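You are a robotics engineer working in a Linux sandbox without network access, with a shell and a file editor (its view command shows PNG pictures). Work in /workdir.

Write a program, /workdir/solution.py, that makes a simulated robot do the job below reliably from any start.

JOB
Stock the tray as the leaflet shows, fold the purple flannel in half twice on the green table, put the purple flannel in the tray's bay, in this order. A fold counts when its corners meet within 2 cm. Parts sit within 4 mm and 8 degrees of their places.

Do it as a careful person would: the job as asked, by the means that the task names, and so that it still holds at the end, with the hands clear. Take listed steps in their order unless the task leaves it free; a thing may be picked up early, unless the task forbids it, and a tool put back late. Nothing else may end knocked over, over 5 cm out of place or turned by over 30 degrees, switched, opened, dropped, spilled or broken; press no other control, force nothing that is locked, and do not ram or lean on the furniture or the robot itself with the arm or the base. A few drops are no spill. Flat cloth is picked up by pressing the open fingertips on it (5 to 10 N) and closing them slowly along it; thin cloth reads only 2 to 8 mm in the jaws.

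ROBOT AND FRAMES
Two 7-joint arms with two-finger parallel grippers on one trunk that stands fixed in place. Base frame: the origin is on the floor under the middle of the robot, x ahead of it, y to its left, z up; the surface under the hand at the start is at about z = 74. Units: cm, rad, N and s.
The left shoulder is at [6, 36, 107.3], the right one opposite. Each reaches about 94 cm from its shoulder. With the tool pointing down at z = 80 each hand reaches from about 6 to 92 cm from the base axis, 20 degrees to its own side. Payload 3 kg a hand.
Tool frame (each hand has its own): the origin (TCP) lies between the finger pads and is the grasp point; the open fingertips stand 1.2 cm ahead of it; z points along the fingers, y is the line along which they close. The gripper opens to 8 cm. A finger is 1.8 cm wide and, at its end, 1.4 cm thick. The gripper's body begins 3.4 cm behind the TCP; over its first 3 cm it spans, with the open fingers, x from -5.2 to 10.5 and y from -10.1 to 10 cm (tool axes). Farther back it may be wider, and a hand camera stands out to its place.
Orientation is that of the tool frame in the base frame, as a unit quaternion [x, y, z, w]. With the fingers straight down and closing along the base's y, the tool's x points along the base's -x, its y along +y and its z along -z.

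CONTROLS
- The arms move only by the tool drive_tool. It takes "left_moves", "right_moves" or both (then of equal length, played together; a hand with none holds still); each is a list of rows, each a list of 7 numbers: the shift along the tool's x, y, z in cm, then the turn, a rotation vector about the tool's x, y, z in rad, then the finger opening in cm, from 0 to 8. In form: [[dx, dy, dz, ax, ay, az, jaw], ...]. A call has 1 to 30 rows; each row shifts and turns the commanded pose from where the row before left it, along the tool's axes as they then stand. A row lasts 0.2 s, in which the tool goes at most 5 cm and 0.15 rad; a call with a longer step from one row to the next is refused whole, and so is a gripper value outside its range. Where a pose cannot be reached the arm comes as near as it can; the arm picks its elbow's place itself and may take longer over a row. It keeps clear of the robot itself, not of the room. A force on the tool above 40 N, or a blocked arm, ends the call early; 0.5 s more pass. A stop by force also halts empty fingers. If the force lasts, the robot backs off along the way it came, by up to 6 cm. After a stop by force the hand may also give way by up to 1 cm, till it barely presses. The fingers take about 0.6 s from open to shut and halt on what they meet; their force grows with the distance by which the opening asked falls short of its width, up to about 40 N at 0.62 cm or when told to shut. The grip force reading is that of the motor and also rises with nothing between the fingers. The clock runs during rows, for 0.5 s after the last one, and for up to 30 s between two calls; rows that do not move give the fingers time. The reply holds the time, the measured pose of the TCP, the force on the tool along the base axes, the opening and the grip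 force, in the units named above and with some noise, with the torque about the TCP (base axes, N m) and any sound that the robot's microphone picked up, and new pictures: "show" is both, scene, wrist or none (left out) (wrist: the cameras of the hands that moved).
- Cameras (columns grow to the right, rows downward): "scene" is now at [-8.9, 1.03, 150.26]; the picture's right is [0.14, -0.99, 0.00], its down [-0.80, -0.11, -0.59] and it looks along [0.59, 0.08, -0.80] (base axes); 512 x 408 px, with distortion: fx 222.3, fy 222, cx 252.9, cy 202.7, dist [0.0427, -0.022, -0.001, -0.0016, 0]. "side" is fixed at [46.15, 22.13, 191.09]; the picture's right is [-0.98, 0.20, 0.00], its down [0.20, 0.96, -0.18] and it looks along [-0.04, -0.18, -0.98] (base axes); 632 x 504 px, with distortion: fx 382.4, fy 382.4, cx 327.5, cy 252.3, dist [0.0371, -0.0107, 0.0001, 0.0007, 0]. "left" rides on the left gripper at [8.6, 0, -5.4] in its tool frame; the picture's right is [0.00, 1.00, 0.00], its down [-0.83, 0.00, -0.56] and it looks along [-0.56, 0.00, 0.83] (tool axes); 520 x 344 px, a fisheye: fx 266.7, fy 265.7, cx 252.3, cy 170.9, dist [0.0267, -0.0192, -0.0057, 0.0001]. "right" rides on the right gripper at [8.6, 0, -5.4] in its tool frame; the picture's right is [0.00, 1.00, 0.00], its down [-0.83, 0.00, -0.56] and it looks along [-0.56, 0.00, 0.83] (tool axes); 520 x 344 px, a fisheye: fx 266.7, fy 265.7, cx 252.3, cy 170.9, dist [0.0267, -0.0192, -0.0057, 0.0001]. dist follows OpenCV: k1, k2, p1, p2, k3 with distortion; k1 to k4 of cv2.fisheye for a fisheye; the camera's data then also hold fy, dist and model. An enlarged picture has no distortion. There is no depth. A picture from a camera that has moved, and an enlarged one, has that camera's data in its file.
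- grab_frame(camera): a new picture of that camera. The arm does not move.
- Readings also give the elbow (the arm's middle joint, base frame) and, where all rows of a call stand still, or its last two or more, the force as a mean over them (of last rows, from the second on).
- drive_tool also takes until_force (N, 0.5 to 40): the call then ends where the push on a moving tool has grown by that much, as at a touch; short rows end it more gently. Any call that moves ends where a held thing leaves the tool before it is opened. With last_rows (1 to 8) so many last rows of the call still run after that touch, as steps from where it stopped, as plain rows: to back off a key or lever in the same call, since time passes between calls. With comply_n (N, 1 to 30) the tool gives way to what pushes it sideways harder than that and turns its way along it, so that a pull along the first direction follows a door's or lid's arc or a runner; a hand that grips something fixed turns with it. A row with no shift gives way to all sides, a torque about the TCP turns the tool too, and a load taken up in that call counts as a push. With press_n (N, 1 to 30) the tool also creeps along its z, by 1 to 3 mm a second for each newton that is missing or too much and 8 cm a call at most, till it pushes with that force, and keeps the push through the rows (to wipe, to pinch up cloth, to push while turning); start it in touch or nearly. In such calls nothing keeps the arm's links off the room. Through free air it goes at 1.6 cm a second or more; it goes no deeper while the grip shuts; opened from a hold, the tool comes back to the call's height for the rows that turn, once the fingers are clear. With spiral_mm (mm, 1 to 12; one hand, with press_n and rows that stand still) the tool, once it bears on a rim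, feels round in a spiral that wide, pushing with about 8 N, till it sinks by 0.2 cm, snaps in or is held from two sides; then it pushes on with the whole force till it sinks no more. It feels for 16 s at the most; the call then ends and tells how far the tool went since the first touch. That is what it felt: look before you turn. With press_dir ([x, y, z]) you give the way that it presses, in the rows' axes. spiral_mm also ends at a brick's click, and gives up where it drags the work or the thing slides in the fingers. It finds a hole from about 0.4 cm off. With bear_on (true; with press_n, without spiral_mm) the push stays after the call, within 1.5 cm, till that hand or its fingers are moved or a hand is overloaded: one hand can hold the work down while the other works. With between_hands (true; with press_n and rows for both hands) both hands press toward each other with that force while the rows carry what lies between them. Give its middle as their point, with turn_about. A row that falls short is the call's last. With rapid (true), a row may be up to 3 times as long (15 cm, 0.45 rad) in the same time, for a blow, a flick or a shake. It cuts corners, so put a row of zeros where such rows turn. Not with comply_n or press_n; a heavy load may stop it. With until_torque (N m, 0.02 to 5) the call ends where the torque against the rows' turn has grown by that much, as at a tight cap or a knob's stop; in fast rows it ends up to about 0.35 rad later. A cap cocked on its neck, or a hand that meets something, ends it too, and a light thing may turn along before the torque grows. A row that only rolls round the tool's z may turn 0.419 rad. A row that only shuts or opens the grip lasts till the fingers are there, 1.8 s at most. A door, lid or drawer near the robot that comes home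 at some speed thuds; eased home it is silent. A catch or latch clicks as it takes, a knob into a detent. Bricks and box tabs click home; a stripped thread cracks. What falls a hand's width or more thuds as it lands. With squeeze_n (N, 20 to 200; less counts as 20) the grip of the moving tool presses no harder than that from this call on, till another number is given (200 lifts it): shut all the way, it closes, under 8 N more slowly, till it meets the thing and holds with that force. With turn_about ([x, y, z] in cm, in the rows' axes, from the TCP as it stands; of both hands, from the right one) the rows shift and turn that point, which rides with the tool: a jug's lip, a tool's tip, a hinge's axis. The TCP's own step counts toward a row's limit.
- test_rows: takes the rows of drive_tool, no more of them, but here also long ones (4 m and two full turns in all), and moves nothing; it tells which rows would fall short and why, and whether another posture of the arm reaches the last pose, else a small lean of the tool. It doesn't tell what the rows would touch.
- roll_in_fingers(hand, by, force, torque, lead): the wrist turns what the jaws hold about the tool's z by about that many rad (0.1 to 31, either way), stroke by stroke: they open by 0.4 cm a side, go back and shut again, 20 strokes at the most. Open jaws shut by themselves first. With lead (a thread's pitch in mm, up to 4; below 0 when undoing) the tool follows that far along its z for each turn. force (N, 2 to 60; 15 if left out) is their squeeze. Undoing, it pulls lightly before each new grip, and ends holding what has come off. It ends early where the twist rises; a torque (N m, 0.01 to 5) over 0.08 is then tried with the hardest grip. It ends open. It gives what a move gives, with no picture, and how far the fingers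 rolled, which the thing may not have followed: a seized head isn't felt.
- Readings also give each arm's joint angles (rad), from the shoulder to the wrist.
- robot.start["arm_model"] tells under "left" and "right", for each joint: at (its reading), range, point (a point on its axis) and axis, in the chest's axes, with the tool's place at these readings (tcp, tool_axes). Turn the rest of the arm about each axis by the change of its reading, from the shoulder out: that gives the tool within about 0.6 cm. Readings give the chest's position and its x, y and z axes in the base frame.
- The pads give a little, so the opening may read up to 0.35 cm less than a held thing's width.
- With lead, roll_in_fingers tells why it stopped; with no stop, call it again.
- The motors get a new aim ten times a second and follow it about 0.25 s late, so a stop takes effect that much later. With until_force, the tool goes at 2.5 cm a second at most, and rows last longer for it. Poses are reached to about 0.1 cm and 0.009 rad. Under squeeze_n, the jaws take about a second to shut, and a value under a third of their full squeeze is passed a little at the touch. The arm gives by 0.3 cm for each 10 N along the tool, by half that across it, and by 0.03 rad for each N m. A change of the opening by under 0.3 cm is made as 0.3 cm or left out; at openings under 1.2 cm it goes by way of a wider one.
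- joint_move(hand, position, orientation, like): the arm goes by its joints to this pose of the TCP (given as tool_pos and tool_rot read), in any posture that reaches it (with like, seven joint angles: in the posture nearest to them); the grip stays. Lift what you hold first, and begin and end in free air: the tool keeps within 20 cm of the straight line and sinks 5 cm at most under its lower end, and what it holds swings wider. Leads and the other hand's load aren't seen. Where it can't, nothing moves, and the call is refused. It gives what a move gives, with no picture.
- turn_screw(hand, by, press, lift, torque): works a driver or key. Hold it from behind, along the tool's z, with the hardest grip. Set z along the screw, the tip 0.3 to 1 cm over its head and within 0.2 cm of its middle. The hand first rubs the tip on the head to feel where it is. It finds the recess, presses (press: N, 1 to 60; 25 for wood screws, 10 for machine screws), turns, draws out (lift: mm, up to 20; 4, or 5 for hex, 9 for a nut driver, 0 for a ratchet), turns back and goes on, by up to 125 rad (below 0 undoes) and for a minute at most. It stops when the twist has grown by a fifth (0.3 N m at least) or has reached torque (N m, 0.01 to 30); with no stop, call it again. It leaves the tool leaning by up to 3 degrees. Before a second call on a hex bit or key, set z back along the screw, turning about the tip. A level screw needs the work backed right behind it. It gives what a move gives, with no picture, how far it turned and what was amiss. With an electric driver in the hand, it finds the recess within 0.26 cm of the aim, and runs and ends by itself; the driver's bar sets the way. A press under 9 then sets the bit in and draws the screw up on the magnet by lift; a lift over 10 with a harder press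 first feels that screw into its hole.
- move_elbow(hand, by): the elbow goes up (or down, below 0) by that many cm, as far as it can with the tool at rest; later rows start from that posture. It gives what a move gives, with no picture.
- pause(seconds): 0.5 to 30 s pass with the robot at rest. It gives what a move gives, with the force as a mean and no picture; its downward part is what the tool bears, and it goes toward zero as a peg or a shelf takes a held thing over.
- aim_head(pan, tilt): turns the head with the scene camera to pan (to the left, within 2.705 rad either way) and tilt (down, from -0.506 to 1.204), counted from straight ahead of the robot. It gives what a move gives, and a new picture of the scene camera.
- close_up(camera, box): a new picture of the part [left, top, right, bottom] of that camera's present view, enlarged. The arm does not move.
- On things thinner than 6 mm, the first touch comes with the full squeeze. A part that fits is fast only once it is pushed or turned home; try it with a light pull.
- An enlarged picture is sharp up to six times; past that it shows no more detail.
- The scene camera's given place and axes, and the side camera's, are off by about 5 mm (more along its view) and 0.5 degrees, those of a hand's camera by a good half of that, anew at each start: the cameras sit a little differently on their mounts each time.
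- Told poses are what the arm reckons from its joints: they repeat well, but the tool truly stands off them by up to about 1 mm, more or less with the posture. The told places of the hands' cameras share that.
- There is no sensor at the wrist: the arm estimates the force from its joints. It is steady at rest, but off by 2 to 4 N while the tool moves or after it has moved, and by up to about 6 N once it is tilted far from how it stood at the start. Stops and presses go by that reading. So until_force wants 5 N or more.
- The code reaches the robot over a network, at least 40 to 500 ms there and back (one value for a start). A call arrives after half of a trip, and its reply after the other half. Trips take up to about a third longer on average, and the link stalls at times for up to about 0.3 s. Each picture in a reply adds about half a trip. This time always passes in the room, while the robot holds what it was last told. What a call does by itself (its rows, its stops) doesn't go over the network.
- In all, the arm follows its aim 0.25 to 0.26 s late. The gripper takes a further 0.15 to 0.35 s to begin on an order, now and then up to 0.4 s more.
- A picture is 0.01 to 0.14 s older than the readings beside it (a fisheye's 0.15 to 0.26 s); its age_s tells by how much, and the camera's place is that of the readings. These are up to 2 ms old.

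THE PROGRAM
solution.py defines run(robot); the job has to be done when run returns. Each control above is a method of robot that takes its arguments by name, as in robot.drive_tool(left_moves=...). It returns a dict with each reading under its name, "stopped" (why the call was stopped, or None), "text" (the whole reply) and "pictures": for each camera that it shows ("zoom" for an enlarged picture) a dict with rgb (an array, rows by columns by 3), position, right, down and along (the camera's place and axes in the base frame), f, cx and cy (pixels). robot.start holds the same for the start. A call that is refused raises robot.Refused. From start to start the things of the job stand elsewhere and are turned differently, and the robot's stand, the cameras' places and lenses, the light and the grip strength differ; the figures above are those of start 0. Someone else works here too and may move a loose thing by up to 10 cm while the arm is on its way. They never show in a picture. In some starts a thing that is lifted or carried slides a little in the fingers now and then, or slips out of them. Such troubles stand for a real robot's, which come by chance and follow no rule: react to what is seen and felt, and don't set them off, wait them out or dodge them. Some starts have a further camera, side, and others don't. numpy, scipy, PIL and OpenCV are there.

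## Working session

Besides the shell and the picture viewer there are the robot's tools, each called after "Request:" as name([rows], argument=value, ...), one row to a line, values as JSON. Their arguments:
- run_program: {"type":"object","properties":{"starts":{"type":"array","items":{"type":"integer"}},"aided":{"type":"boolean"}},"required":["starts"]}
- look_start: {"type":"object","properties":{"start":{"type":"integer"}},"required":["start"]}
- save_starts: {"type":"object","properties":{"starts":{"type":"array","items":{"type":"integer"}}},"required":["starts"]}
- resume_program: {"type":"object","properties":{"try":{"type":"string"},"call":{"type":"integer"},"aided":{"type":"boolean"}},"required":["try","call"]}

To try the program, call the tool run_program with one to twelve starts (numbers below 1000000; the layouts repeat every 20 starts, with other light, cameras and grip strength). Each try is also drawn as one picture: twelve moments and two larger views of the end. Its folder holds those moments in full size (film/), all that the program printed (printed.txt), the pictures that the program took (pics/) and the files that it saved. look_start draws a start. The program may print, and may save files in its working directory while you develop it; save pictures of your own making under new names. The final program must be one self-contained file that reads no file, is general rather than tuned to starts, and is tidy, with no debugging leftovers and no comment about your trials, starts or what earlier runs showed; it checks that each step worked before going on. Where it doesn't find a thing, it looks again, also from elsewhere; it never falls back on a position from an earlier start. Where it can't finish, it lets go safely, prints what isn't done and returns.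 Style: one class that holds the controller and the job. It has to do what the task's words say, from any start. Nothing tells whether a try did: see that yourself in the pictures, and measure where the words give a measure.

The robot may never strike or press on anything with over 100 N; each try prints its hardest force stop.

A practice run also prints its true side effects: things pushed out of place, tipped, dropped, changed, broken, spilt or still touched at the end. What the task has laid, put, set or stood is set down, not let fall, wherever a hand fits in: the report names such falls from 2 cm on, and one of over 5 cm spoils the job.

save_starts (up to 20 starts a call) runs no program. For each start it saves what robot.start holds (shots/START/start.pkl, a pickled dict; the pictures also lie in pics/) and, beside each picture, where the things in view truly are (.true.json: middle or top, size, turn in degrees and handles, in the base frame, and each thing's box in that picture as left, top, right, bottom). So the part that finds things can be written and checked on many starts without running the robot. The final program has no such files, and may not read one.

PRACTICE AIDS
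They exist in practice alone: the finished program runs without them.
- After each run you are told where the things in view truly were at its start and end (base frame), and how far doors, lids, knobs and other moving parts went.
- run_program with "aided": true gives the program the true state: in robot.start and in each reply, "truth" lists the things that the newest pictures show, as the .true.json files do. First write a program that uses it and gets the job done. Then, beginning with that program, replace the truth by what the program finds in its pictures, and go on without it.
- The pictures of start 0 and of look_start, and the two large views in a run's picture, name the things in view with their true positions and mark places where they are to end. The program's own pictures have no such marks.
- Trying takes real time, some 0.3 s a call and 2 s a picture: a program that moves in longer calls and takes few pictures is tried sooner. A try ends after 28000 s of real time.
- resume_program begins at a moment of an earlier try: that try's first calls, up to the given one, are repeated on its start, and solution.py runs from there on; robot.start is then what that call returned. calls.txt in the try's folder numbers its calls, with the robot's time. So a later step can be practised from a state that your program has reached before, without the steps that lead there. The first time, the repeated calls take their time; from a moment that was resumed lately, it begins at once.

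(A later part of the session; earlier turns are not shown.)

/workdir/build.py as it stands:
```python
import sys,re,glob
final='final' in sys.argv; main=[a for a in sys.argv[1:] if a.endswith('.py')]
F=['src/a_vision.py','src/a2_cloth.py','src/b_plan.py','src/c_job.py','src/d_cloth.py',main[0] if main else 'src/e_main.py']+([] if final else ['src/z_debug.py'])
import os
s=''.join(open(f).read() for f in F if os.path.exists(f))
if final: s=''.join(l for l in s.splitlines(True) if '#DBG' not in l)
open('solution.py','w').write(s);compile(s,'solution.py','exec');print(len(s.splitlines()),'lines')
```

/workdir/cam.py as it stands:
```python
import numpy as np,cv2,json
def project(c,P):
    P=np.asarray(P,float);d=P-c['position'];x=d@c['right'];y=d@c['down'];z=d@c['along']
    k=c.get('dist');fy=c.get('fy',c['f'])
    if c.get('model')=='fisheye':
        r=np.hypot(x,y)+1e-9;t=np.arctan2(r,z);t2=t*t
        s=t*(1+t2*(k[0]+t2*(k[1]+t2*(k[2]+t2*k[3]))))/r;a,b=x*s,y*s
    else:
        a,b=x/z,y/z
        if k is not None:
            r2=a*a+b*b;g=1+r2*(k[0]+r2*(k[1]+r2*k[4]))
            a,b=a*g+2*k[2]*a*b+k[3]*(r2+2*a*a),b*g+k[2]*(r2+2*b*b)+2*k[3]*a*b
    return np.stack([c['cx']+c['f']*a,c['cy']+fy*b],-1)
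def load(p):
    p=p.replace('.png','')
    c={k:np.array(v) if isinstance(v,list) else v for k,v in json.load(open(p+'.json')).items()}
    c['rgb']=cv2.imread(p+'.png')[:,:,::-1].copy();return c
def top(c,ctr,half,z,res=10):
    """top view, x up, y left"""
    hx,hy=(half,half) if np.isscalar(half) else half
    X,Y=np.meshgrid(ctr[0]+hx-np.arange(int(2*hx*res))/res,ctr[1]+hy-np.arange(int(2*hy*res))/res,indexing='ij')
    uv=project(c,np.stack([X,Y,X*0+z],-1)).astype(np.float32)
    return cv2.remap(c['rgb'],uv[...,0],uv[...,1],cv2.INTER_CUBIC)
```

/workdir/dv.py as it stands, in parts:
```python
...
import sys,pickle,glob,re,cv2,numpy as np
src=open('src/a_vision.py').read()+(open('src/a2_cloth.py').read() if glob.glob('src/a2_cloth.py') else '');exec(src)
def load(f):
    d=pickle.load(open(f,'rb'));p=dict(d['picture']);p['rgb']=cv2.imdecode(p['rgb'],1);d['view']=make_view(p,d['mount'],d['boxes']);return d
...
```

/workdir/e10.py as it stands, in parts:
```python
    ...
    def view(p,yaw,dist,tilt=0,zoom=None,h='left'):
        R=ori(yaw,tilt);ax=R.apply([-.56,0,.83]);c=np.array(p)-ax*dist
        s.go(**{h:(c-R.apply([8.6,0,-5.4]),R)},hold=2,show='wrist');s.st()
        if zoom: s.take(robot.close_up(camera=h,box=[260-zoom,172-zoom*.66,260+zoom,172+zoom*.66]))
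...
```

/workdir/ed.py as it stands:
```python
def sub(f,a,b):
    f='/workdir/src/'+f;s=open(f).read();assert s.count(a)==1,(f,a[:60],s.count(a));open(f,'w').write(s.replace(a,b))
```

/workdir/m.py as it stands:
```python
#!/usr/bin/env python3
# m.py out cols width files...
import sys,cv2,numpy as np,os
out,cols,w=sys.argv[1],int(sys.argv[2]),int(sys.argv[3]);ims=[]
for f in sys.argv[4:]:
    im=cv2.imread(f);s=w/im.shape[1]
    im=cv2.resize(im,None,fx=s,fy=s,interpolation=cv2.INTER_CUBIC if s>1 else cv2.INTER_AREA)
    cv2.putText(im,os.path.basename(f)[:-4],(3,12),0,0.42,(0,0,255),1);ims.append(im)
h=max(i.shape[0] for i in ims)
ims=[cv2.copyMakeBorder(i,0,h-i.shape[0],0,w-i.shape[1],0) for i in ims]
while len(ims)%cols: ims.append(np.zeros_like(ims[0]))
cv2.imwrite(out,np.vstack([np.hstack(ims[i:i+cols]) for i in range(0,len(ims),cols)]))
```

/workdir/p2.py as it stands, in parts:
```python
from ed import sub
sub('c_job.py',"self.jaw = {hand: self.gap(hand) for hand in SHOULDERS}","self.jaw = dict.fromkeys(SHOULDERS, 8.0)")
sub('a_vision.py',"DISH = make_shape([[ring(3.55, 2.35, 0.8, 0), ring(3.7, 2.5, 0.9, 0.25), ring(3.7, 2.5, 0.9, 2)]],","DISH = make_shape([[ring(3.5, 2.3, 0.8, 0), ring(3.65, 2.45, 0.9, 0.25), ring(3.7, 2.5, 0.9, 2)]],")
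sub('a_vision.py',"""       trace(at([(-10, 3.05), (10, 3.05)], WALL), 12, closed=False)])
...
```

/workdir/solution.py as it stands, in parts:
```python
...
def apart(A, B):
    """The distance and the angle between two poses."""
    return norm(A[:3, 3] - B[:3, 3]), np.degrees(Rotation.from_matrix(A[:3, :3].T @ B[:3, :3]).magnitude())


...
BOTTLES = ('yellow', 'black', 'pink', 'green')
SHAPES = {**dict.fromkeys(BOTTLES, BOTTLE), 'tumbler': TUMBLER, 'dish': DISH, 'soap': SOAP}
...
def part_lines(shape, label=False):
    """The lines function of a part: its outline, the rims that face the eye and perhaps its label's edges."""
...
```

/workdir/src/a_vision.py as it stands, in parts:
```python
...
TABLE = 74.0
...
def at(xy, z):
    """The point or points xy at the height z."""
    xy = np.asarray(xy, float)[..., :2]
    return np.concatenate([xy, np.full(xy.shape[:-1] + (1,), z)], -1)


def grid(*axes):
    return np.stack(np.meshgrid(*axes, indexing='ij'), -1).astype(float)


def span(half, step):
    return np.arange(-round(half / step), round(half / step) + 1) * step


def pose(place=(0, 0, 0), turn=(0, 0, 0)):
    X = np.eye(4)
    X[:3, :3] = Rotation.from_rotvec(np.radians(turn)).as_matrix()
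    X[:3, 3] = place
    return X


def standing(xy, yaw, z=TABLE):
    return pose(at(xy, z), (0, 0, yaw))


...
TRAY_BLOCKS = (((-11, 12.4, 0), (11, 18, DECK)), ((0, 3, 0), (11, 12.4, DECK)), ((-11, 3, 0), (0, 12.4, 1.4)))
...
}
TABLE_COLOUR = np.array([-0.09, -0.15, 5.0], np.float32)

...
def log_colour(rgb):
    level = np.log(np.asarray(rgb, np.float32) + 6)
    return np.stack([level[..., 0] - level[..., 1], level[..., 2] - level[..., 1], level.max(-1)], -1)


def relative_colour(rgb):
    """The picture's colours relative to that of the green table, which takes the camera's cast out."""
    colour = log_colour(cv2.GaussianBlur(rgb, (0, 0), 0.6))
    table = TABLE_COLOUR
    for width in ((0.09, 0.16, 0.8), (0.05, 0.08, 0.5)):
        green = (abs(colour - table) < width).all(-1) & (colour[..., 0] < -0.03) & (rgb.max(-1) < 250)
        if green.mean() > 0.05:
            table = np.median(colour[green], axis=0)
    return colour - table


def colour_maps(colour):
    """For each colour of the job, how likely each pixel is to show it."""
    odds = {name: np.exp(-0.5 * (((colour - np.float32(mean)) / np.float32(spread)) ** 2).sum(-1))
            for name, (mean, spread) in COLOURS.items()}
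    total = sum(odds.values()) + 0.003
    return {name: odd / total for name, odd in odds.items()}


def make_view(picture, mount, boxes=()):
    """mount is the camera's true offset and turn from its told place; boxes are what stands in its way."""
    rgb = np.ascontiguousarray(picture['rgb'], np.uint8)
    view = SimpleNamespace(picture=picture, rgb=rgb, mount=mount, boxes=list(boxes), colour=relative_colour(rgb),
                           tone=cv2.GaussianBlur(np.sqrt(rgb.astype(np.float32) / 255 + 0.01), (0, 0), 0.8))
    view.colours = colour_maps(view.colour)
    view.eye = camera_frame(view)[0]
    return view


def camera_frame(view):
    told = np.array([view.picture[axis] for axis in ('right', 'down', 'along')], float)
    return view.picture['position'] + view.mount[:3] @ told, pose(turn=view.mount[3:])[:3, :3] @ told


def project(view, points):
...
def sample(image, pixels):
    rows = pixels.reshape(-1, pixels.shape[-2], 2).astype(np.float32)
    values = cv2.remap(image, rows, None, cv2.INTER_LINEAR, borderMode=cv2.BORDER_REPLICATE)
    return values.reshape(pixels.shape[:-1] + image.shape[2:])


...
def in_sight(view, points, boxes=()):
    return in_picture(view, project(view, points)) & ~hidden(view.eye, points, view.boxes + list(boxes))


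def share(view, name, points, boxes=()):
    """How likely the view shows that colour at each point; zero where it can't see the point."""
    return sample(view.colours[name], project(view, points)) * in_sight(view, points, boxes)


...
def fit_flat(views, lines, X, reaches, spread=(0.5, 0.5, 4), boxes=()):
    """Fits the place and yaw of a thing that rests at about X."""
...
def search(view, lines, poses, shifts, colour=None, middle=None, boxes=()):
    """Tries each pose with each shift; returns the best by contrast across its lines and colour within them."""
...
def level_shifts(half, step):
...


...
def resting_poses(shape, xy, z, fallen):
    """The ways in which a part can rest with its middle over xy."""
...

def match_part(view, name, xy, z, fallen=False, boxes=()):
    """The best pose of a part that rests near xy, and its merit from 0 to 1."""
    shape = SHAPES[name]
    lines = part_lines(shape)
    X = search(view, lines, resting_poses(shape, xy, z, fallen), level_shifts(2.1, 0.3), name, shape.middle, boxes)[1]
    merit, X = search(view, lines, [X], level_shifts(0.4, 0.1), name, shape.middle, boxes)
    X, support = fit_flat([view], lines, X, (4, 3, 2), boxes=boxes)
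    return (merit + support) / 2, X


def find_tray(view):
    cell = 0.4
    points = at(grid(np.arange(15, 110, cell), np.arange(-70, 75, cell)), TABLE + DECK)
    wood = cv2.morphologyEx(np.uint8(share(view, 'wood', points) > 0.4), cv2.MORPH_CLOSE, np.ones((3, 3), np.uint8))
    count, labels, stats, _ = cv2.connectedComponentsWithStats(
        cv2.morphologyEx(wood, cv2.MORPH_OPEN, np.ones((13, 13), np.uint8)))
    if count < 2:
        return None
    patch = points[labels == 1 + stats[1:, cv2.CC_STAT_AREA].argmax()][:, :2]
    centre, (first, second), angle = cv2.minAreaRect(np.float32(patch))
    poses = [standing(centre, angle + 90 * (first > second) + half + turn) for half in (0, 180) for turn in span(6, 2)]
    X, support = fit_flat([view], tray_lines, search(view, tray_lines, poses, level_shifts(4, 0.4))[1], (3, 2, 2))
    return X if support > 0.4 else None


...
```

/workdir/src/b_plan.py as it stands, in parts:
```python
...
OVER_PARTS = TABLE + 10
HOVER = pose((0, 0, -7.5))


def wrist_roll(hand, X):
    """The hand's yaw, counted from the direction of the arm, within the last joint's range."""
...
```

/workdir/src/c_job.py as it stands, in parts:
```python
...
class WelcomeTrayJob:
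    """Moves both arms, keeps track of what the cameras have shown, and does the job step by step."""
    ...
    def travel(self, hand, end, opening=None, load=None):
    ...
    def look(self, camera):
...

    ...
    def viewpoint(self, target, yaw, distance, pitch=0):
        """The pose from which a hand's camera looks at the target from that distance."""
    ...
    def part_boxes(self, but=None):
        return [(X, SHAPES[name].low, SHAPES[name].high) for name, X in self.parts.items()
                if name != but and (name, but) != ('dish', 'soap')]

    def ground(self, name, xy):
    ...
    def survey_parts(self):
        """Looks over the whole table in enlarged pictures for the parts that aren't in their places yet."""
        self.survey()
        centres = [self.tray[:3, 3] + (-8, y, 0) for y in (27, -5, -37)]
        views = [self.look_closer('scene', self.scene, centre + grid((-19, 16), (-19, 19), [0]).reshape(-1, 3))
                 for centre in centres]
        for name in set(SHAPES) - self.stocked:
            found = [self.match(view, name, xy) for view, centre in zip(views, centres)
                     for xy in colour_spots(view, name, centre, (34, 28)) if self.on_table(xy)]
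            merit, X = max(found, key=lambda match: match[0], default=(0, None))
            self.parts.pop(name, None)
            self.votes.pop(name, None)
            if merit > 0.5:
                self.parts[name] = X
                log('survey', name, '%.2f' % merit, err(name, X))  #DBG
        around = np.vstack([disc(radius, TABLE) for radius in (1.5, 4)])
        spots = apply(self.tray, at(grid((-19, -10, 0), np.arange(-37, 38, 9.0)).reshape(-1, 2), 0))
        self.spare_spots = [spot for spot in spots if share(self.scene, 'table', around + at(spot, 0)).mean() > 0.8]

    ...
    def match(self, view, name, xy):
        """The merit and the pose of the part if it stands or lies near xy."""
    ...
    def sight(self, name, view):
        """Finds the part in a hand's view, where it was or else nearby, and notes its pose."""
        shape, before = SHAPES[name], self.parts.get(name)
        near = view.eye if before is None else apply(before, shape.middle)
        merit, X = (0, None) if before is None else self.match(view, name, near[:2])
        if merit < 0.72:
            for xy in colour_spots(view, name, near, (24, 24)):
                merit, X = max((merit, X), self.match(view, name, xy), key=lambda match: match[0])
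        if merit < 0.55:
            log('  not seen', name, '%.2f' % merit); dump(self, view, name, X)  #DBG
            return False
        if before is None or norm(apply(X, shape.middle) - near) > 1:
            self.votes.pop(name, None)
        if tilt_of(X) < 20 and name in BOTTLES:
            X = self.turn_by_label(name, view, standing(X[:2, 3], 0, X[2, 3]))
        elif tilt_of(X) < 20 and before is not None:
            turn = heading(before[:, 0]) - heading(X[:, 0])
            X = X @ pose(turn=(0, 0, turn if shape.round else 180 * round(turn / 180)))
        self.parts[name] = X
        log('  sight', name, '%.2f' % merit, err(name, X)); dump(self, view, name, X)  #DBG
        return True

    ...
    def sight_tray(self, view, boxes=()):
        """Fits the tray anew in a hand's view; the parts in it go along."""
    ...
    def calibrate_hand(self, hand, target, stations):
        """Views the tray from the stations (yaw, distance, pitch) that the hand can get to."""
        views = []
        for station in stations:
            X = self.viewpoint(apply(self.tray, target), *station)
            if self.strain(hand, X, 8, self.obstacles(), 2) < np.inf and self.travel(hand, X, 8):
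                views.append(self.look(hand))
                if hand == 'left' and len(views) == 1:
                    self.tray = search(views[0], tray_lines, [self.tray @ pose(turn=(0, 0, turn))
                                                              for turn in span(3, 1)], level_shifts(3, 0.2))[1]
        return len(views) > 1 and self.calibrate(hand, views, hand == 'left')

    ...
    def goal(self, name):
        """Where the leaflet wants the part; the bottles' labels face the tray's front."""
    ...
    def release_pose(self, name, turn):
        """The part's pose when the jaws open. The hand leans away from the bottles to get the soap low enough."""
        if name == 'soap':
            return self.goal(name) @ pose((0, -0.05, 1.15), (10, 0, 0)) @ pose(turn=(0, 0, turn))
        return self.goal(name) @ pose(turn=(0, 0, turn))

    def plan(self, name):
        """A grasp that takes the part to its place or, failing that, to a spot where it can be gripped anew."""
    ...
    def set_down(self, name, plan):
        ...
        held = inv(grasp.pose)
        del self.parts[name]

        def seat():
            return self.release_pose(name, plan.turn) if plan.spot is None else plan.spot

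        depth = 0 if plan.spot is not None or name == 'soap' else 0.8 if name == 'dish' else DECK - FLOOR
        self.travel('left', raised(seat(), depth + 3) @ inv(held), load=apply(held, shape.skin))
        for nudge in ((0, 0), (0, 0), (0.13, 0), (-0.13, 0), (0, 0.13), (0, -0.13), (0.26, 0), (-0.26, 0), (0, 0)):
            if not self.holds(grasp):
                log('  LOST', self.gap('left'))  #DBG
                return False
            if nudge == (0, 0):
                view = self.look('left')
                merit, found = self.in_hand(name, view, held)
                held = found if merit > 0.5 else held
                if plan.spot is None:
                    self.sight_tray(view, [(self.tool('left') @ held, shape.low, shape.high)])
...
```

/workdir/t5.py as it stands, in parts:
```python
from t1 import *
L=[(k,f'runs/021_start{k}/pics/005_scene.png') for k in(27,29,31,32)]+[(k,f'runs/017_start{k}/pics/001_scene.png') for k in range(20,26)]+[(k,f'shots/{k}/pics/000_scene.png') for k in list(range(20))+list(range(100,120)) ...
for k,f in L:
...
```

```bash
cd /workdir; cat > p3.py <<'EOF'
from ed import sub
s=open('src/a_vision.py').read();a=s.index('def relative_colour');b=s.index('def colour_maps')
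open('src/a_vision.py','w').write(s[:a]+'''def relative_colour(view):
    """The picture's colours relative to that of the green table, which takes the camera's cast out."""
    colour = log_colour(cv2.GaussianBlur(view.rgb, (0, 0), 0.6))
    points = at(grid(np.arange(35, 100), np.arange(-70, 60)), TABLE)
    on_table = sample(colour, project(view, points))[in_sight(view, points)]
    table = TABLE_COLOUR
    for colours, width in ((on_table, (0.1, 0.22, 0.9)), (on_table, (0.05, 0.08, 0.6)), (colour, (0.04, 0.07, 0.5))):
        green = colours[(abs(colours - table) < width).all(-1)]
        if len(green) > 100:
            table = np.median(green, axis=0)
    return colour - table


'''+s[b:])
sub('a_vision.py',"""boxes=list(boxes), colour=relative_colour(rgb),""","""boxes=list(boxes),""")
sub('a_vision.py',"""    view.colours = colour_maps(view.colour)
    view.eye = camera_frame(view)[0]
""","""    view.eye = camera_frame(view)[0]
    view.colour = relative_colour(view)
    view.colours = colour_maps(view.colour)
""")
sub('a_vision.py',"TABLE_COLOUR = np.array([-0.09, -0.15, 5.0], np.float32)","TABLE_COLOUR = np.array([-0.11, -0.15, 5.0], np.float32)")
sub('c_job.py',"for turn in span(3, 1)], level_shifts(3, 0.2))[1]","for turn in span(6, 1)], level_shifts(5, 0.25))[1]")
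EOF
python3 p3.py; python3 t5.py | awk '{print}' | cut -c1-70 | grep -E "^(27|113|114|119|104|109|111|9|21|25|8|118|6) "; python3 t5.py | grep -c NO
```

```text
27 [-0.18 -0.13  4.93] tray [-1.22 -0.64] -1 leaf [-0.85 -0.56] 0
21 [-0.13 -0.08  5.09] tray [-1.51  0.22] -1
25 [-0.03 -0.22  4.66] tray [ 1.14 -0.03] -1 leaf [ 2.17 -0.57] 1
6 [-0.15 -0.11  4.78] tray [-0.55  0.64] -1
8 [-0.05 -0.24  4.82] tray [-0.07  1.16] -1 leaf [0.39 1.03] -0
9 [-0.13 -0.08  5.28] tray [0.26 1.81] -1
104 [-0.09 -0.08  5.35] tray [-2.12 -2.75] -5 leaf [0.54 0.31] 0
109 [-0.06 -0.09  5.39] tray [ 3.04 -8.75] -95
111 [-0.03 -0.23  5.16] tray [-1.89 -2.46] 1
113 [-0.17 -0.11  4.97] tray [ 0.58 -0.35] -1 leaf [ 1.46 -0.88] 0
114 [-0.13 -0.07  5.03] tray [-0.13  0.13] -1 leaf [ 0.4  -0.03] 1
118 [-0.03 -0.21  4.74] tray [0.83 1.2 ] -0 leaf [1.54 0.57] -0
119 [-0.11 -0.09  5.13] tray [0.49 0.86] -1
0
```

```bash
cd /workdir; cat > t6.py <<'EOF'
from t1 import *
out=[]
for k in (104,109,111):
    v=make_view(load(f'shots/{k}/pics/000_scene.png'),np.zeros(6));X=find_tray(v)
    c=project(v,X[:3,3]).astype(int);w=np.uint8(v.colours['wood']*255)[...,None].repeat(3,2)
    out.append(np.vstack([cv2.resize(a[c[1]-60:c[1]+60,c[0]-80:c[0]+80],None,fx=2.5,fy=2.5) for a in(v.rgb,w)]))
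cv2.imwrite('v/a.png',np.hstack(out)[...,::-1])
EOF
python3 t6.py
```

```text
(no output)
```

View /workdir/v/a.png

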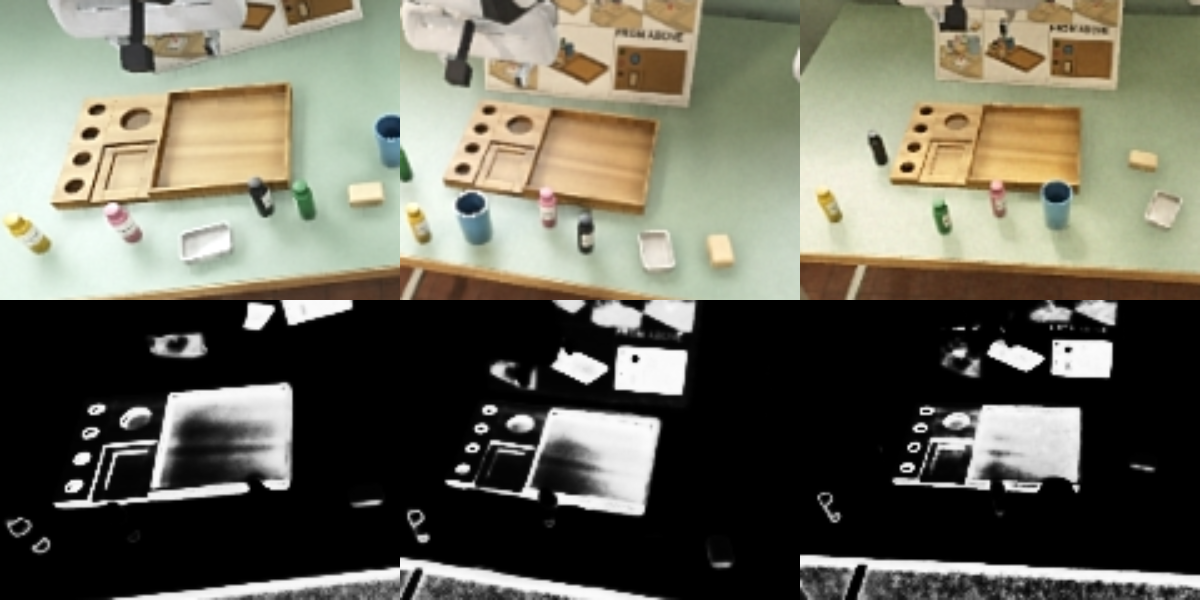

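```bash
cd /workdir; cat > p4.py <<'EOF'
from ed import sub
sub('a_vision.py',"""    wood = cv2.morphologyEx(np.uint8(share(view, 'wood', points) > 0.4), cv2.MORPH_CLOSE, np.ones((3, 3), np.uint8))
""","""    wood = np.uint8(share(view, 'wood', points) + share(view, 'soap', points) > 0.4)
    wood = cv2.morphologyEx(wood, cv2.MORPH_CLOSE, np.ones((3, 3), np.uint8))
""")
sub('a_vision.py',"""    patch = points[labels == 1 + stats[1:, cv2.CC_STAT_AREA].argmax()][:, :2]
    centre, (first, second), angle = cv2.minAreaRect(np.float32(patch))
    poses = [standing(centre, angle + 90 * (first > second) + half + turn) for half in (0, 180) for turn in span(6, 2)]
    X, support = fit_flat([view], tray_lines, search(view, tray_lines, poses, level_shifts(4, 0.4))[1], (3, 2, 2))
    return X if support > 0.4 else None
""","""    patch = points[labels == 1 + stats[1:, cv2.CC_STAT_AREA].argmax()][:, :2]
    centre, _, angle = cv2.minAreaRect(np.float32(patch))
    poses = [standing(centre, angle + quarter + turn) for quarter in (0, 90, 180, 270) for turn in span(8, 2)]
    X, support = fit_flat([view], tray_lines, search(view, tray_lines, poses, level_shifts(8, 0.5))[1], (3, 2, 2))
    return X if support > 0.4 else None
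""")
sub('a_vision.py',"""def find_tray(view):
    cell = 0.4
""","""def find_tray(view):
    \"\"\"Fits the tray's edges to the largest patch of wood, which glare may make as pale as the soap.\"\"\"
    cell = 0.4
""")
EOF
python3 p4.py; time python3 t5.py | sed 's/\[[^]]*\] tray/tray/' | cut -c1-28 | paste - - - -
```

```text
27 tray [-1.21 -0.65] -1 lea	29 tray [1.01 1.11] -0	31 tray [-1.18 -0.6 ] -1	32 tray [0.66 0.51] -1 leaf 
20 tray [0.07 0.68] -1 leaf 	21 tray [-1.51  0.23] -1	22 tray [ 0.09 -0.34] -1 lea	23 tray [-1.11 -0.17] -1 lea
24 tray [-0.12  1.08] 0 leaf	25 tray [ 1.13 -0.03] -1 lea	0 tray [0.96 1.45] -1 leaf [	1 tray [1.9 2.1] -1
2 tray [0.56 0.68] -1 leaf [	3 tray [ 0.49 -0.73] -1 leaf	4 tray [-0.63 -0.04] -1 leaf	5 tray [0.38 0.43] -0 leaf [
6 tray [-0.56  0.63] -1	7 tray [-0.09 -0.42] -0 leaf	8 tray [-0.09  1.16] -1 leaf	9 tray [0.27 1.81] -1
10 tray [0.03 1.66] -1	11 tray [-0.11  1.15] -0	12 tray [ 0.95 -0.05] -1 lea	13 tray [0.65 0.95] -1 leaf 
14 tray [0.05 0.49] -1 leaf 	15 tray [0.73 0.45] -1	16 tray [-0.62 -0.25] -0 lea	17 tray [0.94 1.08] -1
18 tray [-0.62 -0.25] -1 lea	19 tray [1.4  1.39] -2	100 tray [-0.99 -0.05] -1 le	101 tray [0.98 0.67] -1
102 tray [-0.    0.23] -0 le	103 tray [-0.05 -0.12] -1 le	104 tray [-0.49  0.34] -1 le	105 tray [0.79 1.51] -0 leaf
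106 tray [-0.89 -0.42] -0	107 tray [-0.31  0.03] -1 le	108 tray [0.99 1.45] -1 leaf	109 tray [-0.15 -0.2 ] -2
110 tray [-0.77  1.99] -1	111 tray [-0.94 -0.34] -1	112 tray [-0.11 -0.01] -0 le	113 tray [ 0.58 -0.35] -1 le
114 tray [-0.12  0.13] -1 le	115 tray [ 0.39 -0.18] -1	116 tray [-0.16  0.79] -1 le	117 tray [-0.17  0.55] -1
118 tray [0.83 1.2 ] -0 leaf	119 tray [0.51 0.86] -1		
real	1m38.449s
user	1m37.130s
sys	0m5.561s
```

```bash
cd /workdir; cat > p5.py <<'EOF'
from ed import sub
sub('c_job.py',"""        return [(X, SHAPES[name].low, SHAPES[name].high) for name, X in self.parts.items()
                if name != but and (name, but) != ('dish', 'soap')]
""","""        \"\"\"What may hide the given part or, without one, the tray.\"\"\"
        boxes = [(X, SHAPES[name].low, SHAPES[name].high) for name, X in self.parts.items() if name != but]
        return boxes + [(self.tray, *block) for block in TRAY_BLOCKS if but]
""")
sub('c_job.py',"""        merit, X = (0, None) if before is None else self.match(view, name, near[:2])
""","""        merit, X = 0, None
        if before is not None:
            X, merit = fit_flat([view], part_lines(shape), before, (6, 4, 3, 2), (0.3, 0.3, 4), self.part_boxes(name))
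            if merit < 0.8:
                merit, X = max((merit - 0.05, X), self.match(view, name, near[:2]), key=lambda match: match[0])
""")
EOF
python3 p5.py; python3 build.py; cat > t7.py <<'EOF'
import sys,glob,pickle,re,os
os.makedirs('/tmp/w',exist_ok=True);S=open('solution.py').read();os.chdir('/tmp/w');exec(S);os.chdir('/workdir')
def log(*a): print(*a)
def dump(*a,**k): pass
def dumps(run,pat):
    L=open(run+'/log.txt','rb').read()
    for f in sorted(glob.glob(run+'/d*.pkl')):
        d=pickle.load(open(f,'rb'));line=L[:d['line']].decode().splitlines()[-1]
        if re.search(pat,line):
            p=dict(d['picture']);p['rgb']=cv2.imdecode(p['rgb'],1);d['view']=make_view(p,d['mount'],d['boxes']);TRUTH.update(d['truth'])
            j=WelcomeTrayJob.__new__(WelcomeTrayJob);j.tray=d['tray'];j.parts=d['parts'];j.votes={};j.stocked=set();j.order=list(BOTTLES);d['job']=j
            yield f,line,d
if __name__=='__main__':
  for k in (29,31,32):
    n=0
    for f,line,d in dumps(f'runs/021_start{k}','sight (dish|soap) 0.[678]|tray 0.[0-6]'):
        j=d['job'];n+=1
        if n>7:break
        print(f[-8:],line[:60],'->',end='')
        if d['name']=='tray':
            j.sight_tray(d['view'],[(d['tool']['left'],(-3,-2,-1),(3,2,2.4))] if 'soap' not in j.parts else [])
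        else:
            if apart(j.parts[d['name']],j.goal(d['name']))[0]<2: j.parts[d['name']]=j.goal(d['name'])
            j.sight(d['name'],d['view'])
EOF
python3 t7.py
```

```text
1181 lines
d061.pkl   sight dish 0.72 E[-0.06 -0.03  0.  ] y0 t0/0 ->  sight dish 0.81 E[-0.05 -0.03  0.  ] y-0 t0/0
d065.pkl   tray 0.33 E[-1.01  9.33  0.  ] y12 t0/0 ->  tray 1.00 E[0.04 0.08 0.  ] y0 t0/0
d066.pkl   sight dish 0.62 E[0.01 0.78 0.  ] y-1 t0/0 ->  sight dish 0.99 E[-0.   -0.02  0.  ] y-0 t0/0
d067.pkl   sight dish 0.78 E[-0.28 -0.1   0.8 ] y0 t0/0 ->  sight dish 1.00 E[-0.01 -0.06  0.  ] y-0 t0/0
d068.pkl   sight dish 0.82 E[ 0.01 -0.04  0.  ] y-0 t0/0 ->  sight dish 1.00 E[ 0.   -0.05  0.  ] y-0 t0/0
d080.pkl   sight dish 0.89 E[-0.03 -0.07  0.  ] y-0 t0/0 ->  sight dish 0.99 E[-0.04 -0.07  0.  ] y-0 t0/0
d106.pkl   sight dish 0.87 E[ 0.   -0.04  0.  ] y-0 t0/0 ->  sight dish 1.00 E[-0.   -0.03  0.  ] y-0 t0/0
d052.pkl   sight dish 0.80 E[-0.1  -0.07  0.  ] y-0 t0/0 ->  sight dish 0.97 E[-0.1  -0.07  0.  ] y-0 t0/0
d057.pkl   tray 0.68 E[-0.    0.07  0.  ] y0 t0/0 ->  tray 0.59 E[0.01 0.05 0.  ] y0 t0/0
d058.pkl   tray 0.35 E[ 1.2  11.43  0.  ] y23 t0/0 ->  tray 1.00 E[-0.   0.1  0. ] y0 t0/0
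d059.pkl   sight dish 0.64 E[-0.12  0.83  0.  ] y-0 t0/0 ->  sight dish 0.97 E[-0.12  0.04  0.  ] y0 t0/0
d060.pkl   sight dish 0.72 E[-0.12  0.02  0.8 ] y1 t0/0 ->  sight dish 0.99 E[-0.1   0.01  0.  ] y0 t0/0
d061.pkl   sight dish 0.82 E[-0.13  0.03  0.  ] y1 t0/0 ->  sight dish 0.97 E[-0.13  0.04  0.  ] y0 t0/0
d077.pkl   sight dish 0.89 E[-0.12 -0.01  0.  ] y0 t0/0 ->  sight dish 0.97 E[-0.14 -0.01  0.  ] y0 t0/0
d037.pkl   sight dish 0.79 E[-0.02  0.08  0.  ] y0 t0/0 ->  sight dish 0.94 E[-0.02  0.08  0.  ] y-0 t0/0
d042.pkl   tray 0.63 E[0.01 0.15 0.  ] y0 t0/0 ->  tray 0.58 E[0.02 0.16 0.  ] y0 t0/0
d044.pkl   sight dish 0.83 E[-0.03  0.05  0.  ] y1 t0/0 ->  sight dish 0.93 E[-0.03  0.04  0.  ] y1 t0/0
d045.pkl   sight soap 0.76 E[0.08 0.05 0.  ] y0 t0/0 ->  sight soap 0.76 E[0.08 0.05 0.  ] y0 t0/0
d048.pkl   tray 0.13 E[10.11  3.73  0.  ] y19 t0/0 ->  tray 0.88 E[0.04 0.16 0.  ] y0 t0/0
d050.pkl   sight soap 0.79 E[0.54 0.13 0.  ] y0 t0/0 ->  sight soap 0.91 E[0.35 0.1  0.  ] y0 t0/0
```

```bash
cd /workdir; cat > p6.py <<'EOF'
from ed import sub
s=open('src/a_vision.py').read();a=s.index('def match_part');b=s.index('def find_tray')
open('src/a_vision.py','w').write(s[:a]+'''def fit_part(view, name, X, boxes=()):
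    """The merit, from 0 to 1, and the fitted pose of a part that rests at about X."""
    shape = SHAPES[name]
    X, support = fit_flat([view], part_lines(shape), X, (5, 4, 3, 2), (0.4, 0.4, 4), boxes)
    merit = search(view, part_lines(shape), [X], level_shifts(0.1, 0.1), name, shape.middle, boxes)[0]
    return (merit + support) / 2, X


def match_part(view, name, xy, z, fallen=False, boxes=()):
    """Like fit_part for a part that rests near xy, turned in any way."""
    shape = SHAPES[name]
    lines = part_lines(shape)
    X = search(view, lines, resting_poses(shape, xy, z, fallen), level_shifts(2.1, 0.3), name, shape.middle, boxes)[1]
    X = search(view, lines, [X], level_shifts(0.4, 0.1), name, shape.middle, boxes)[1]
    return fit_part(view, name, X, boxes)


'''+s[b:])
sub('c_job.py',"""        merit, X = 0, None
        if before is not None:
            X, merit = fit_flat([view], part_lines(shape), before, (6, 4, 3, 2), (0.3, 0.3, 4), self.part_boxes(name))
            if merit < 0.8:
                merit, X = max((merit - 0.05, X), self.match(view, name, near[:2]), key=lambda match: match[0])
""","""        merit, X = (0, None) if before is None else fit_part(view, name, before, self.part_boxes(name))
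        if before is not None and merit < 0.82:
            merit, X = max((merit, X), self.match(view, name, near[:2]), key=lambda match: match[0])
""")
sub('c_job.py',"pose((0, -0.05, 1.15), (10, 0, 0))","pose((0, 0.15, 1.12), (9.5, 0, 0))")
sub('c_job.py',"""            merit, X = max(found, key=lambda match: match[0], default=(0, None))
""","""            merit, X = max(found, key=lambda match: match[0] - 0.15 * (match[1][2, 3] > TABLE + 0.3), default=(0, None))
""")
sub('c_job.py',"""        for nudge in ((0, 0), (0, 0), (0.13, 0), (-0.13, 0), (0, 0.13), (0, -0.13), (0.26, 0), (-0.26, 0), (0, 0)):
""","""        for nudge in NUDGES:
""")
sub('b_plan.py',"HOVER = pose((0, 0, -7.5))\n","""HOVER = pose((0, 0, -7.5))
NUDGES = ((0, 0), (-0.13, 0), (0.13, 0), (0, 0), (0, 0.13), (0, -0.13), (-0.26, 0), (0.26, 0), (0, 0),
          (-0.15, 0.2), (-0.15, -0.2), (0.15, 0.2), (0.15, -0.2))
""")
sub('c_job.py',"""        self.votes.pop(name, None)
        view = self.look('left')
""","""        self.votes.pop(name, None)
        if name == 'soap' and name in self.parts and plan.spot is None:
            self.travel('left', self.viewpoint(self.goal(name)[:3, 3], 0, 20, 28))
        view = self.look('left')
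""")
EOF
python3 p6.py; python3 build.py; python3 t7.py | grep sight | cut -c1-120; cat e5.py e6.py
```

```text
1190 lines
d061.pkl   sight dish 0.72 E[-0.06 -0.03  0.  ] y0 t0/0 ->  sight dish 0.80 E[-0.05 -0.03  0.  ] y-0 t0/0
d066.pkl   sight dish 0.62 E[0.01 0.78 0.  ] y-1 t0/0 ->  sight dish 0.87 E[-0.   -0.02  0.  ] y-0 t0/0
d067.pkl   sight dish 0.78 E[-0.28 -0.1   0.8 ] y0 t0/0 ->  sight dish 0.95 E[-0.01 -0.06  0.  ] y-0 t0/0
d068.pkl   sight dish 0.82 E[ 0.01 -0.04  0.  ] y-0 t0/0 ->  sight dish 0.88 E[ 0.   -0.05  0.  ] y-0 t0/0
d080.pkl   sight dish 0.89 E[-0.03 -0.07  0.  ] y-0 t0/0 ->  sight dish 0.95 E[-0.04 -0.07  0.  ] y-0 t0/0
d106.pkl   sight dish 0.87 E[ 0.   -0.04  0.  ] y-0 t0/0 ->  sight dish 0.88 E[-0.   -0.03  0.  ] y-0 t0/0
d052.pkl   sight dish 0.80 E[-0.1  -0.07  0.  ] y-0 t0/0 ->  sight dish 0.91 E[-0.1  -0.07  0.  ] y-0 t0/0
d059.pkl   sight dish 0.64 E[-0.12  0.83  0.  ] y-0 t0/0 ->  sight dish 0.86 E[-0.12  0.04  0.  ] y0 t0/0
d060.pkl   sight dish 0.72 E[-0.12  0.02  0.8 ] y1 t0/0 ->  sight dish 0.92 E[-0.11  0.01  0.  ] y0 t0/0
d061.pkl   sight dish 0.82 E[-0.13  0.03  0.  ] y1 t0/0 ->  sight dish 0.88 E[-0.13  0.04  0.  ] y0 t0/0
d077.pkl   sight dish 0.89 E[-0.12 -0.01  0.  ] y0 t0/0 ->  sight dish 0.90 E[-0.14 -0.01  0.  ] y0 t0/0
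d037.pkl   sight dish 0.79 E[-0.02  0.08  0.  ] y0 t0/0 ->  sight dish 0.84 E[-0.02  0.08  0.  ] y-0 t0/0
d044.pkl   sight dish 0.83 E[-0.03  0.05  0.  ] y1 t0/0 ->  sight dish 0.89 E[-0.03  0.04  0.  ] y1 t0/0
d045.pkl   sight soap 0.76 E[0.08 0.05 0.  ] y0 t0/0 ->  sight soap 0.76 E[0.08 0.05 0.  ] y0 t0/0
d050.pkl   sight soap 0.79 E[0.54 0.13 0.  ] y0 t0/0 ->  sight soap 0.95 E[0.36 0.1  0.  ] y0 t0/0
def run(robot):
    s=Dev(robot)
    C=s.fl()[:,:2];m=np.array(s.T['purple flannel']['centre'])[:2]
    d=unit(m-C[2]);y=wrap(ang(d)-90,0,180)
    g=nip(s,{'right':(C[2],d,y)})['right']
    e=np.array([60,-3]);dy=wrap(ang(g-e)-ang(d))*.7
    s.go(right=[(P(g,77),),(P(g-d*5,77),),(P(e+[3,-8],77),ori(y+dy)),(P(e,76.4),)],step=2,hold=1);s.st('drag')
    d=Rot.from_euler('z',dy,degrees=True).apply(P(d,0))[:2]
    letgo(s,{'right':d},shift=1)
    s.go(right=([42,-22,108],DOWN),show='wrist');C=s.fl()[:,:2]
    t=unit(C[1]-C[2]);n=np.array([-t[1],t[0]]);n*=np.sign(n@(C.mean(0)-C[1]))
    dl,dr=unit(t+n),unit(n-t)
    G={'left':(C[2],dl,wrap(ang(dl)-90,ang(t),180)),'right':(C[1],dr,wrap(ang(dr)-90,ang(-t),180))}
    log(G)
    s.go(left=(P(C[2],100),ori(G['left'][2])),right=(P(C[1],100),ori(G['right'][2])))
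    g=nip(s,G)
    w=np.linalg.norm(g['left']-g['right']);log('w',w)
    s.go(left=(P(g['left'],82),),right=(P(g['right'],82),),step=2)
    s.go(left=([62,-3,107],ori(-90)),right=([62,-3-25,107],ori(90)),step=2.5,hold=4,show='both');s.st('hang');s.fl()
    s.zoom([62,-15,92],160)
def run(robot):
    s=Dev(robot)
    s.take(robot.aim_head(pan=-0.25,tilt=0.85))
    yl,yr=-4,-4-25
    def both(pts,**kw):
        s.go(left=[([x,yl,z],ori(-90-a)) for x,z,a in pts],right=[([x,yr,z],ori(90+a)) for x,z,a in pts],**kw)
    both([(68,106,0)],hold=5)
    both([(68,102.5,0),(64,99,0),(42,79,0),(39,77.5,0)],step=1.5,hold=2,show='both');s.st('laid');C=s.fl()
    s.zoom([55,-16,74],140)
    x0=39;x1=(C[0,0]+C[3,0])/2-2.3
    yl=C[3,1]-2.3;yr=C[0,1]+2.3;log(yl,yr)
    mid=(yl+yr)/2;yl=mid+12.4;yr=mid-12.4
    pts=[(x0+(x1-x0)*(1-np.cos(t))/2,77.3+10*np.sin(t),-45*max(0,t/np.pi*2-1)) for t in np.linspace(0,np.pi,13)[1:]]
    pts[-1]=(x1,76.8,-45)
    both(pts,step=2,hold=2,show='both');s.st('folded');s.fl()
    s.zoom([60,-16,74],120)
    letgo(s,{'left':unit([-1,-1]),'right':unit([-1,1])},shift=1)
    s.go(left=([45,35,105],DOWN),right=([48,-18,102],DOWN),show='wrist');s.fl()
    s.go(right=([48,-55,102],DOWN))
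    s.zoom([60,-16,74],100)
```

```bash
cd /workdir; python3 -c "
from ed import sub
sub('c_job.py','self.viewpoint(self.goal(name)[:3, 3], 0, 20, 28)','self.viewpoint(self.goal(name)[:3, 3], 0, 20, -22)')"
cat e4.py e7.py e8.py e9.py; ls runs/00[4-9]_*/pics/*right.png runs/01[0-5]_*/pics/*{right,left}.png | grep -v 000_ | tr '\n' ' '
```

```text
def run(robot):
    s=Dev(robot)
    for op in (8,3.5,0):
        s.go(right=[([55,-20,90],DOWN,op),([55,-20,76.5],)],hold=2)
        for z in (75.4,75.1): s.go(right=([55,-20,z],),step=.5,hold=3);s.st(f'table {op} {z}')
        s.go(right=([55,-20,80],))
    for k,(ins,op,mode) in enumerate([(1.5,3.5,'a'),(2,4,'a'),(2,4,'p'),(2.5,5,'a'),(2,4,'b'),(1.5,3,'p')]):
        s.go(right=([55,-45,95],DOWN,op),show='wrist')
        C=s.fl()[:,:2];m=np.array(s.T['purple flannel']['centre'])[:2]
        d=unit(m-C[2]);g=C[2]+d*ins;y=wrap(ang(d)-90,0,180)
        log('-----',ins,op,mode,g)
        if mode=='a': grab(s,{'right':(g,y)},op)
        else:
            s.go(right=[(P(g,85),ori(y)),(P(g,77.5),)])
            s.go(step=.7,hold=1,right=(P(g,75.35),));s.st('press')
            if mode=='p': s.pinch('right',n=4)
            else: s.go(right=[(P(g,75.35+.001*(k%2)),ori(y),j) for k,j in enumerate(np.r_[np.linspace(op,.35,10)[1:],.35,.35])])
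            s.st('shut')
        s.go(right=(P(g+d*2,83),),step=2,hold=1);s.st('lift')
        c=s.take(robot.close_up(camera='right',box=[190,215,320,320]))
        s.take(robot.grab_frame(camera='right'));log('corner in tool',s.rot('right').inv().apply(s.fl()[2]-s.pos('right')))
        s.go(right=[(P(g,76.2),),(None,None,op),(P(g,76.21),),(P(g,76.2),),(P(g,85),)],step=2)
def run(robot):
    s=Dev(robot)
    s.take(robot.grab_frame(camera='scene'))
    C=s.fl()
    d=np.array([0,1.]);tip=np.array([59.,-30.9])
    g=nip(s,{'right':(tip,d,0)},bite=4.5,out=.7,roll=6,z=75.45,show='wrist')['right']
    y1=-1.2-3.0
    pts=[(g[1]+(y1-g[1])*(1-np.cos(t))/2,76.3+t/np.pi*1.5+10*np.sin(t)) for t in np.linspace(0,np.pi,13)[1:]]
    s.go(right=[([g[0],y,z],ori(0)) for y,z in pts[:4]],step=2,show='wrist');s.fl();s.zoom([58,-20,78],100)
    s.go(right=[([g[0],y,z],lean(ori(0),-d,25*(k+1)/8)) for k,(y,z) in enumerate(pts[4:])],step=2,hold=2,show='wrist');s.fl();s.st('over');s.zoom([58,-10,76],100)
    letgo(s,{'right':-d},shift=1,op=6)
    s.go(right=([48,-10,100],DOWN),show='wrist');s.fl()
    s.go(right=([48,-50,102],DOWN))
    s.zoom([58,-10,74],70)
def run(robot):
    s=Dev(robot)
    s.take(robot.grab_frame(camera='scene'))
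    C=s.fl()
    d=np.array([0,1.]);tip=np.array([60.,-30.9])
    g=nip(s,{'right':(tip,d,0)},bite=4,out=.7,roll=7,z=75.55)['right']
    y1=-1.5-3.9
    pts=[(g[1]+(y1-g[1])*(1-np.cos(t))/2,76.3+t/np.pi*1.5+7*np.sin(t)) for t in np.linspace(0,np.pi,13)[1:]]
    s.go(right=[([g[0]-.3*k/11,y,z],lean(ori(0),-d,-7+32*(k+1)/12)) for k,(y,z) in enumerate(pts)],step=2,hold=2,show='wrist');s.fl();s.st('over')
    letgo(s,{'right':-d},shift=1,op=6)
    s.go(right=([48,-50,102],DOWN))
    s.zoom([58,-10,74],70);log(spread(s.fl()))
MODE='fold'
def run(robot):
    s=Dev(robot)
    s.take(robot.aim_head(pan=0.15,tilt=0.85))
    C=s.fl();yl=C[:,1].mean()
    if MODE=='fold':
        d=np.array([0,1.]);tip=np.array([58.,yl-14.6]);bite=5.5;roll=12
    elif MODE=='loose':
        d=np.array([0,-1.]);tip=np.array([59.,yl+.5]);bite=5.5;roll=12
    elif MODE=='open':
        d=np.array([-1,0.]);tip=np.array([65.8,yl-6]);bite=5.5;roll=12
    elif MODE=='closed':
        d=np.array([1,0.]);tip=np.array([50.3,yl-6]);bite=5.5;roll=12
    yaw=wrap(ang(d)-90,-40,180)
    out=.8;op=bite+out;z=74.05+1.2*np.cos(np.radians(roll))+(op/2+1.4)*np.sin(np.radians(roll))-.15
    g=nip(s,{'left':(tip,d,yaw)},bite=bite,out=out,roll=roll,z=z,show='wrist')['left']
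    s.go(left=[(P(g,79),),(P(g+d*8,92),ori(yaw))],step=2,hold=3,show='wrist');s.st('up');log(spread(s.fl()))
    s.zoom(P(g+d*8,86),90)
    b=np.array([60.4,24.8])
    s.go(left=(P(b+d*7,92),),step=2,hold=3)
    s.go(left=[(P(b+d*7,87.5),),(P(b+d*3,84),),(P(b-d*2.5,78.5),),(P(b-d*2.8,77.5),)],step=1.5,hold=2,show='wrist');s.st('in');log(spread(s.fl()))
    letgo(s,{'left':d},shift=0.5,op=6,up=90)
    s.go(left=([42,45,102],DOWN))
    s.zoom(P(b,75),70);log(spread(s.fl()))
runs/004_start0/pics/003_right.png runs/004_start0/pics/004_right.png runs/004_start0/pics/008_right.png runs/004_start0/pics/009_right.png runs/004_start0/pics/011_right.png runs/006_start6/pics/008_right.png runs/006_start6/pics/015_right.png runs/006_start6/pics/016_right.png runs/006_start6/pics/024_right.png runs/007_start6/pics/010_right.png runs/007_start6/pics/026_right.png runs/007_start6/pics/034_right.png runs/007_start6/pics/037_right.png runs/007_start6/pics/045_right.png runs/007_start6/pics/047_right.png runs/007_start6/pics/055_right.png runs/007_start6/pics/058_right.png runs/007_start6/pics/066_right.png runs/007_start6/pics/068_right.png runs/007_start6/pics/076_right.png runs/007_start6/pics/078_right.png runs/007_start6/pics/086_right.png runs/008_start6/pics/011_right.png runs/008_start6/pics/020_right.png runs/008_start6/pics/029_right.png runs/009_start6/pics/034_right.png runs/009_start6/pics/035_right.png runs/009_start6/pics/037_right.png runs/009_start6/pics/040_right.png runs/010_start6/pics/052_right.png runs/010_start6/pics/053_right.png runs/010_start6/pics/056_right.png runs/010_start6/pics/060_right.png runs/011_start6/pics/054_right.png runs/012_start6/pics/065_left.png runs/012_start6/pics/066_left.png runs/012_start6/pics/070_left.png runs/013_start6/pics/065_left.png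 runs/013_start6/pics/067_left.png runs/013_start6/pics/071_left.png runs/014_start6/pics/065_left.png runs/014_start6/pics/067_left.png runs/014_start6/pics/071_left.png runs/015_start6/pics/065_left.png runs/015_start6/pics/067_left.png runs/015_start6/pics/071_left.png 
```

```bash
cd /workdir; python3 m.py v/a.png 3 480 runs/004_start0/pics/003_right.png runs/006_start6/pics/008_right.png runs/008_start6/pics/011_right.png runs/009_start6/pics/034_right.png runs/009_start6/pics/035_right.png runs/009_start6/pics/040_right.png runs/010_start6/pics/056_right.png runs/010_start6/pics/060_right.png runs/014_start6/pics/071_left.png
```

```text
(no output)
```

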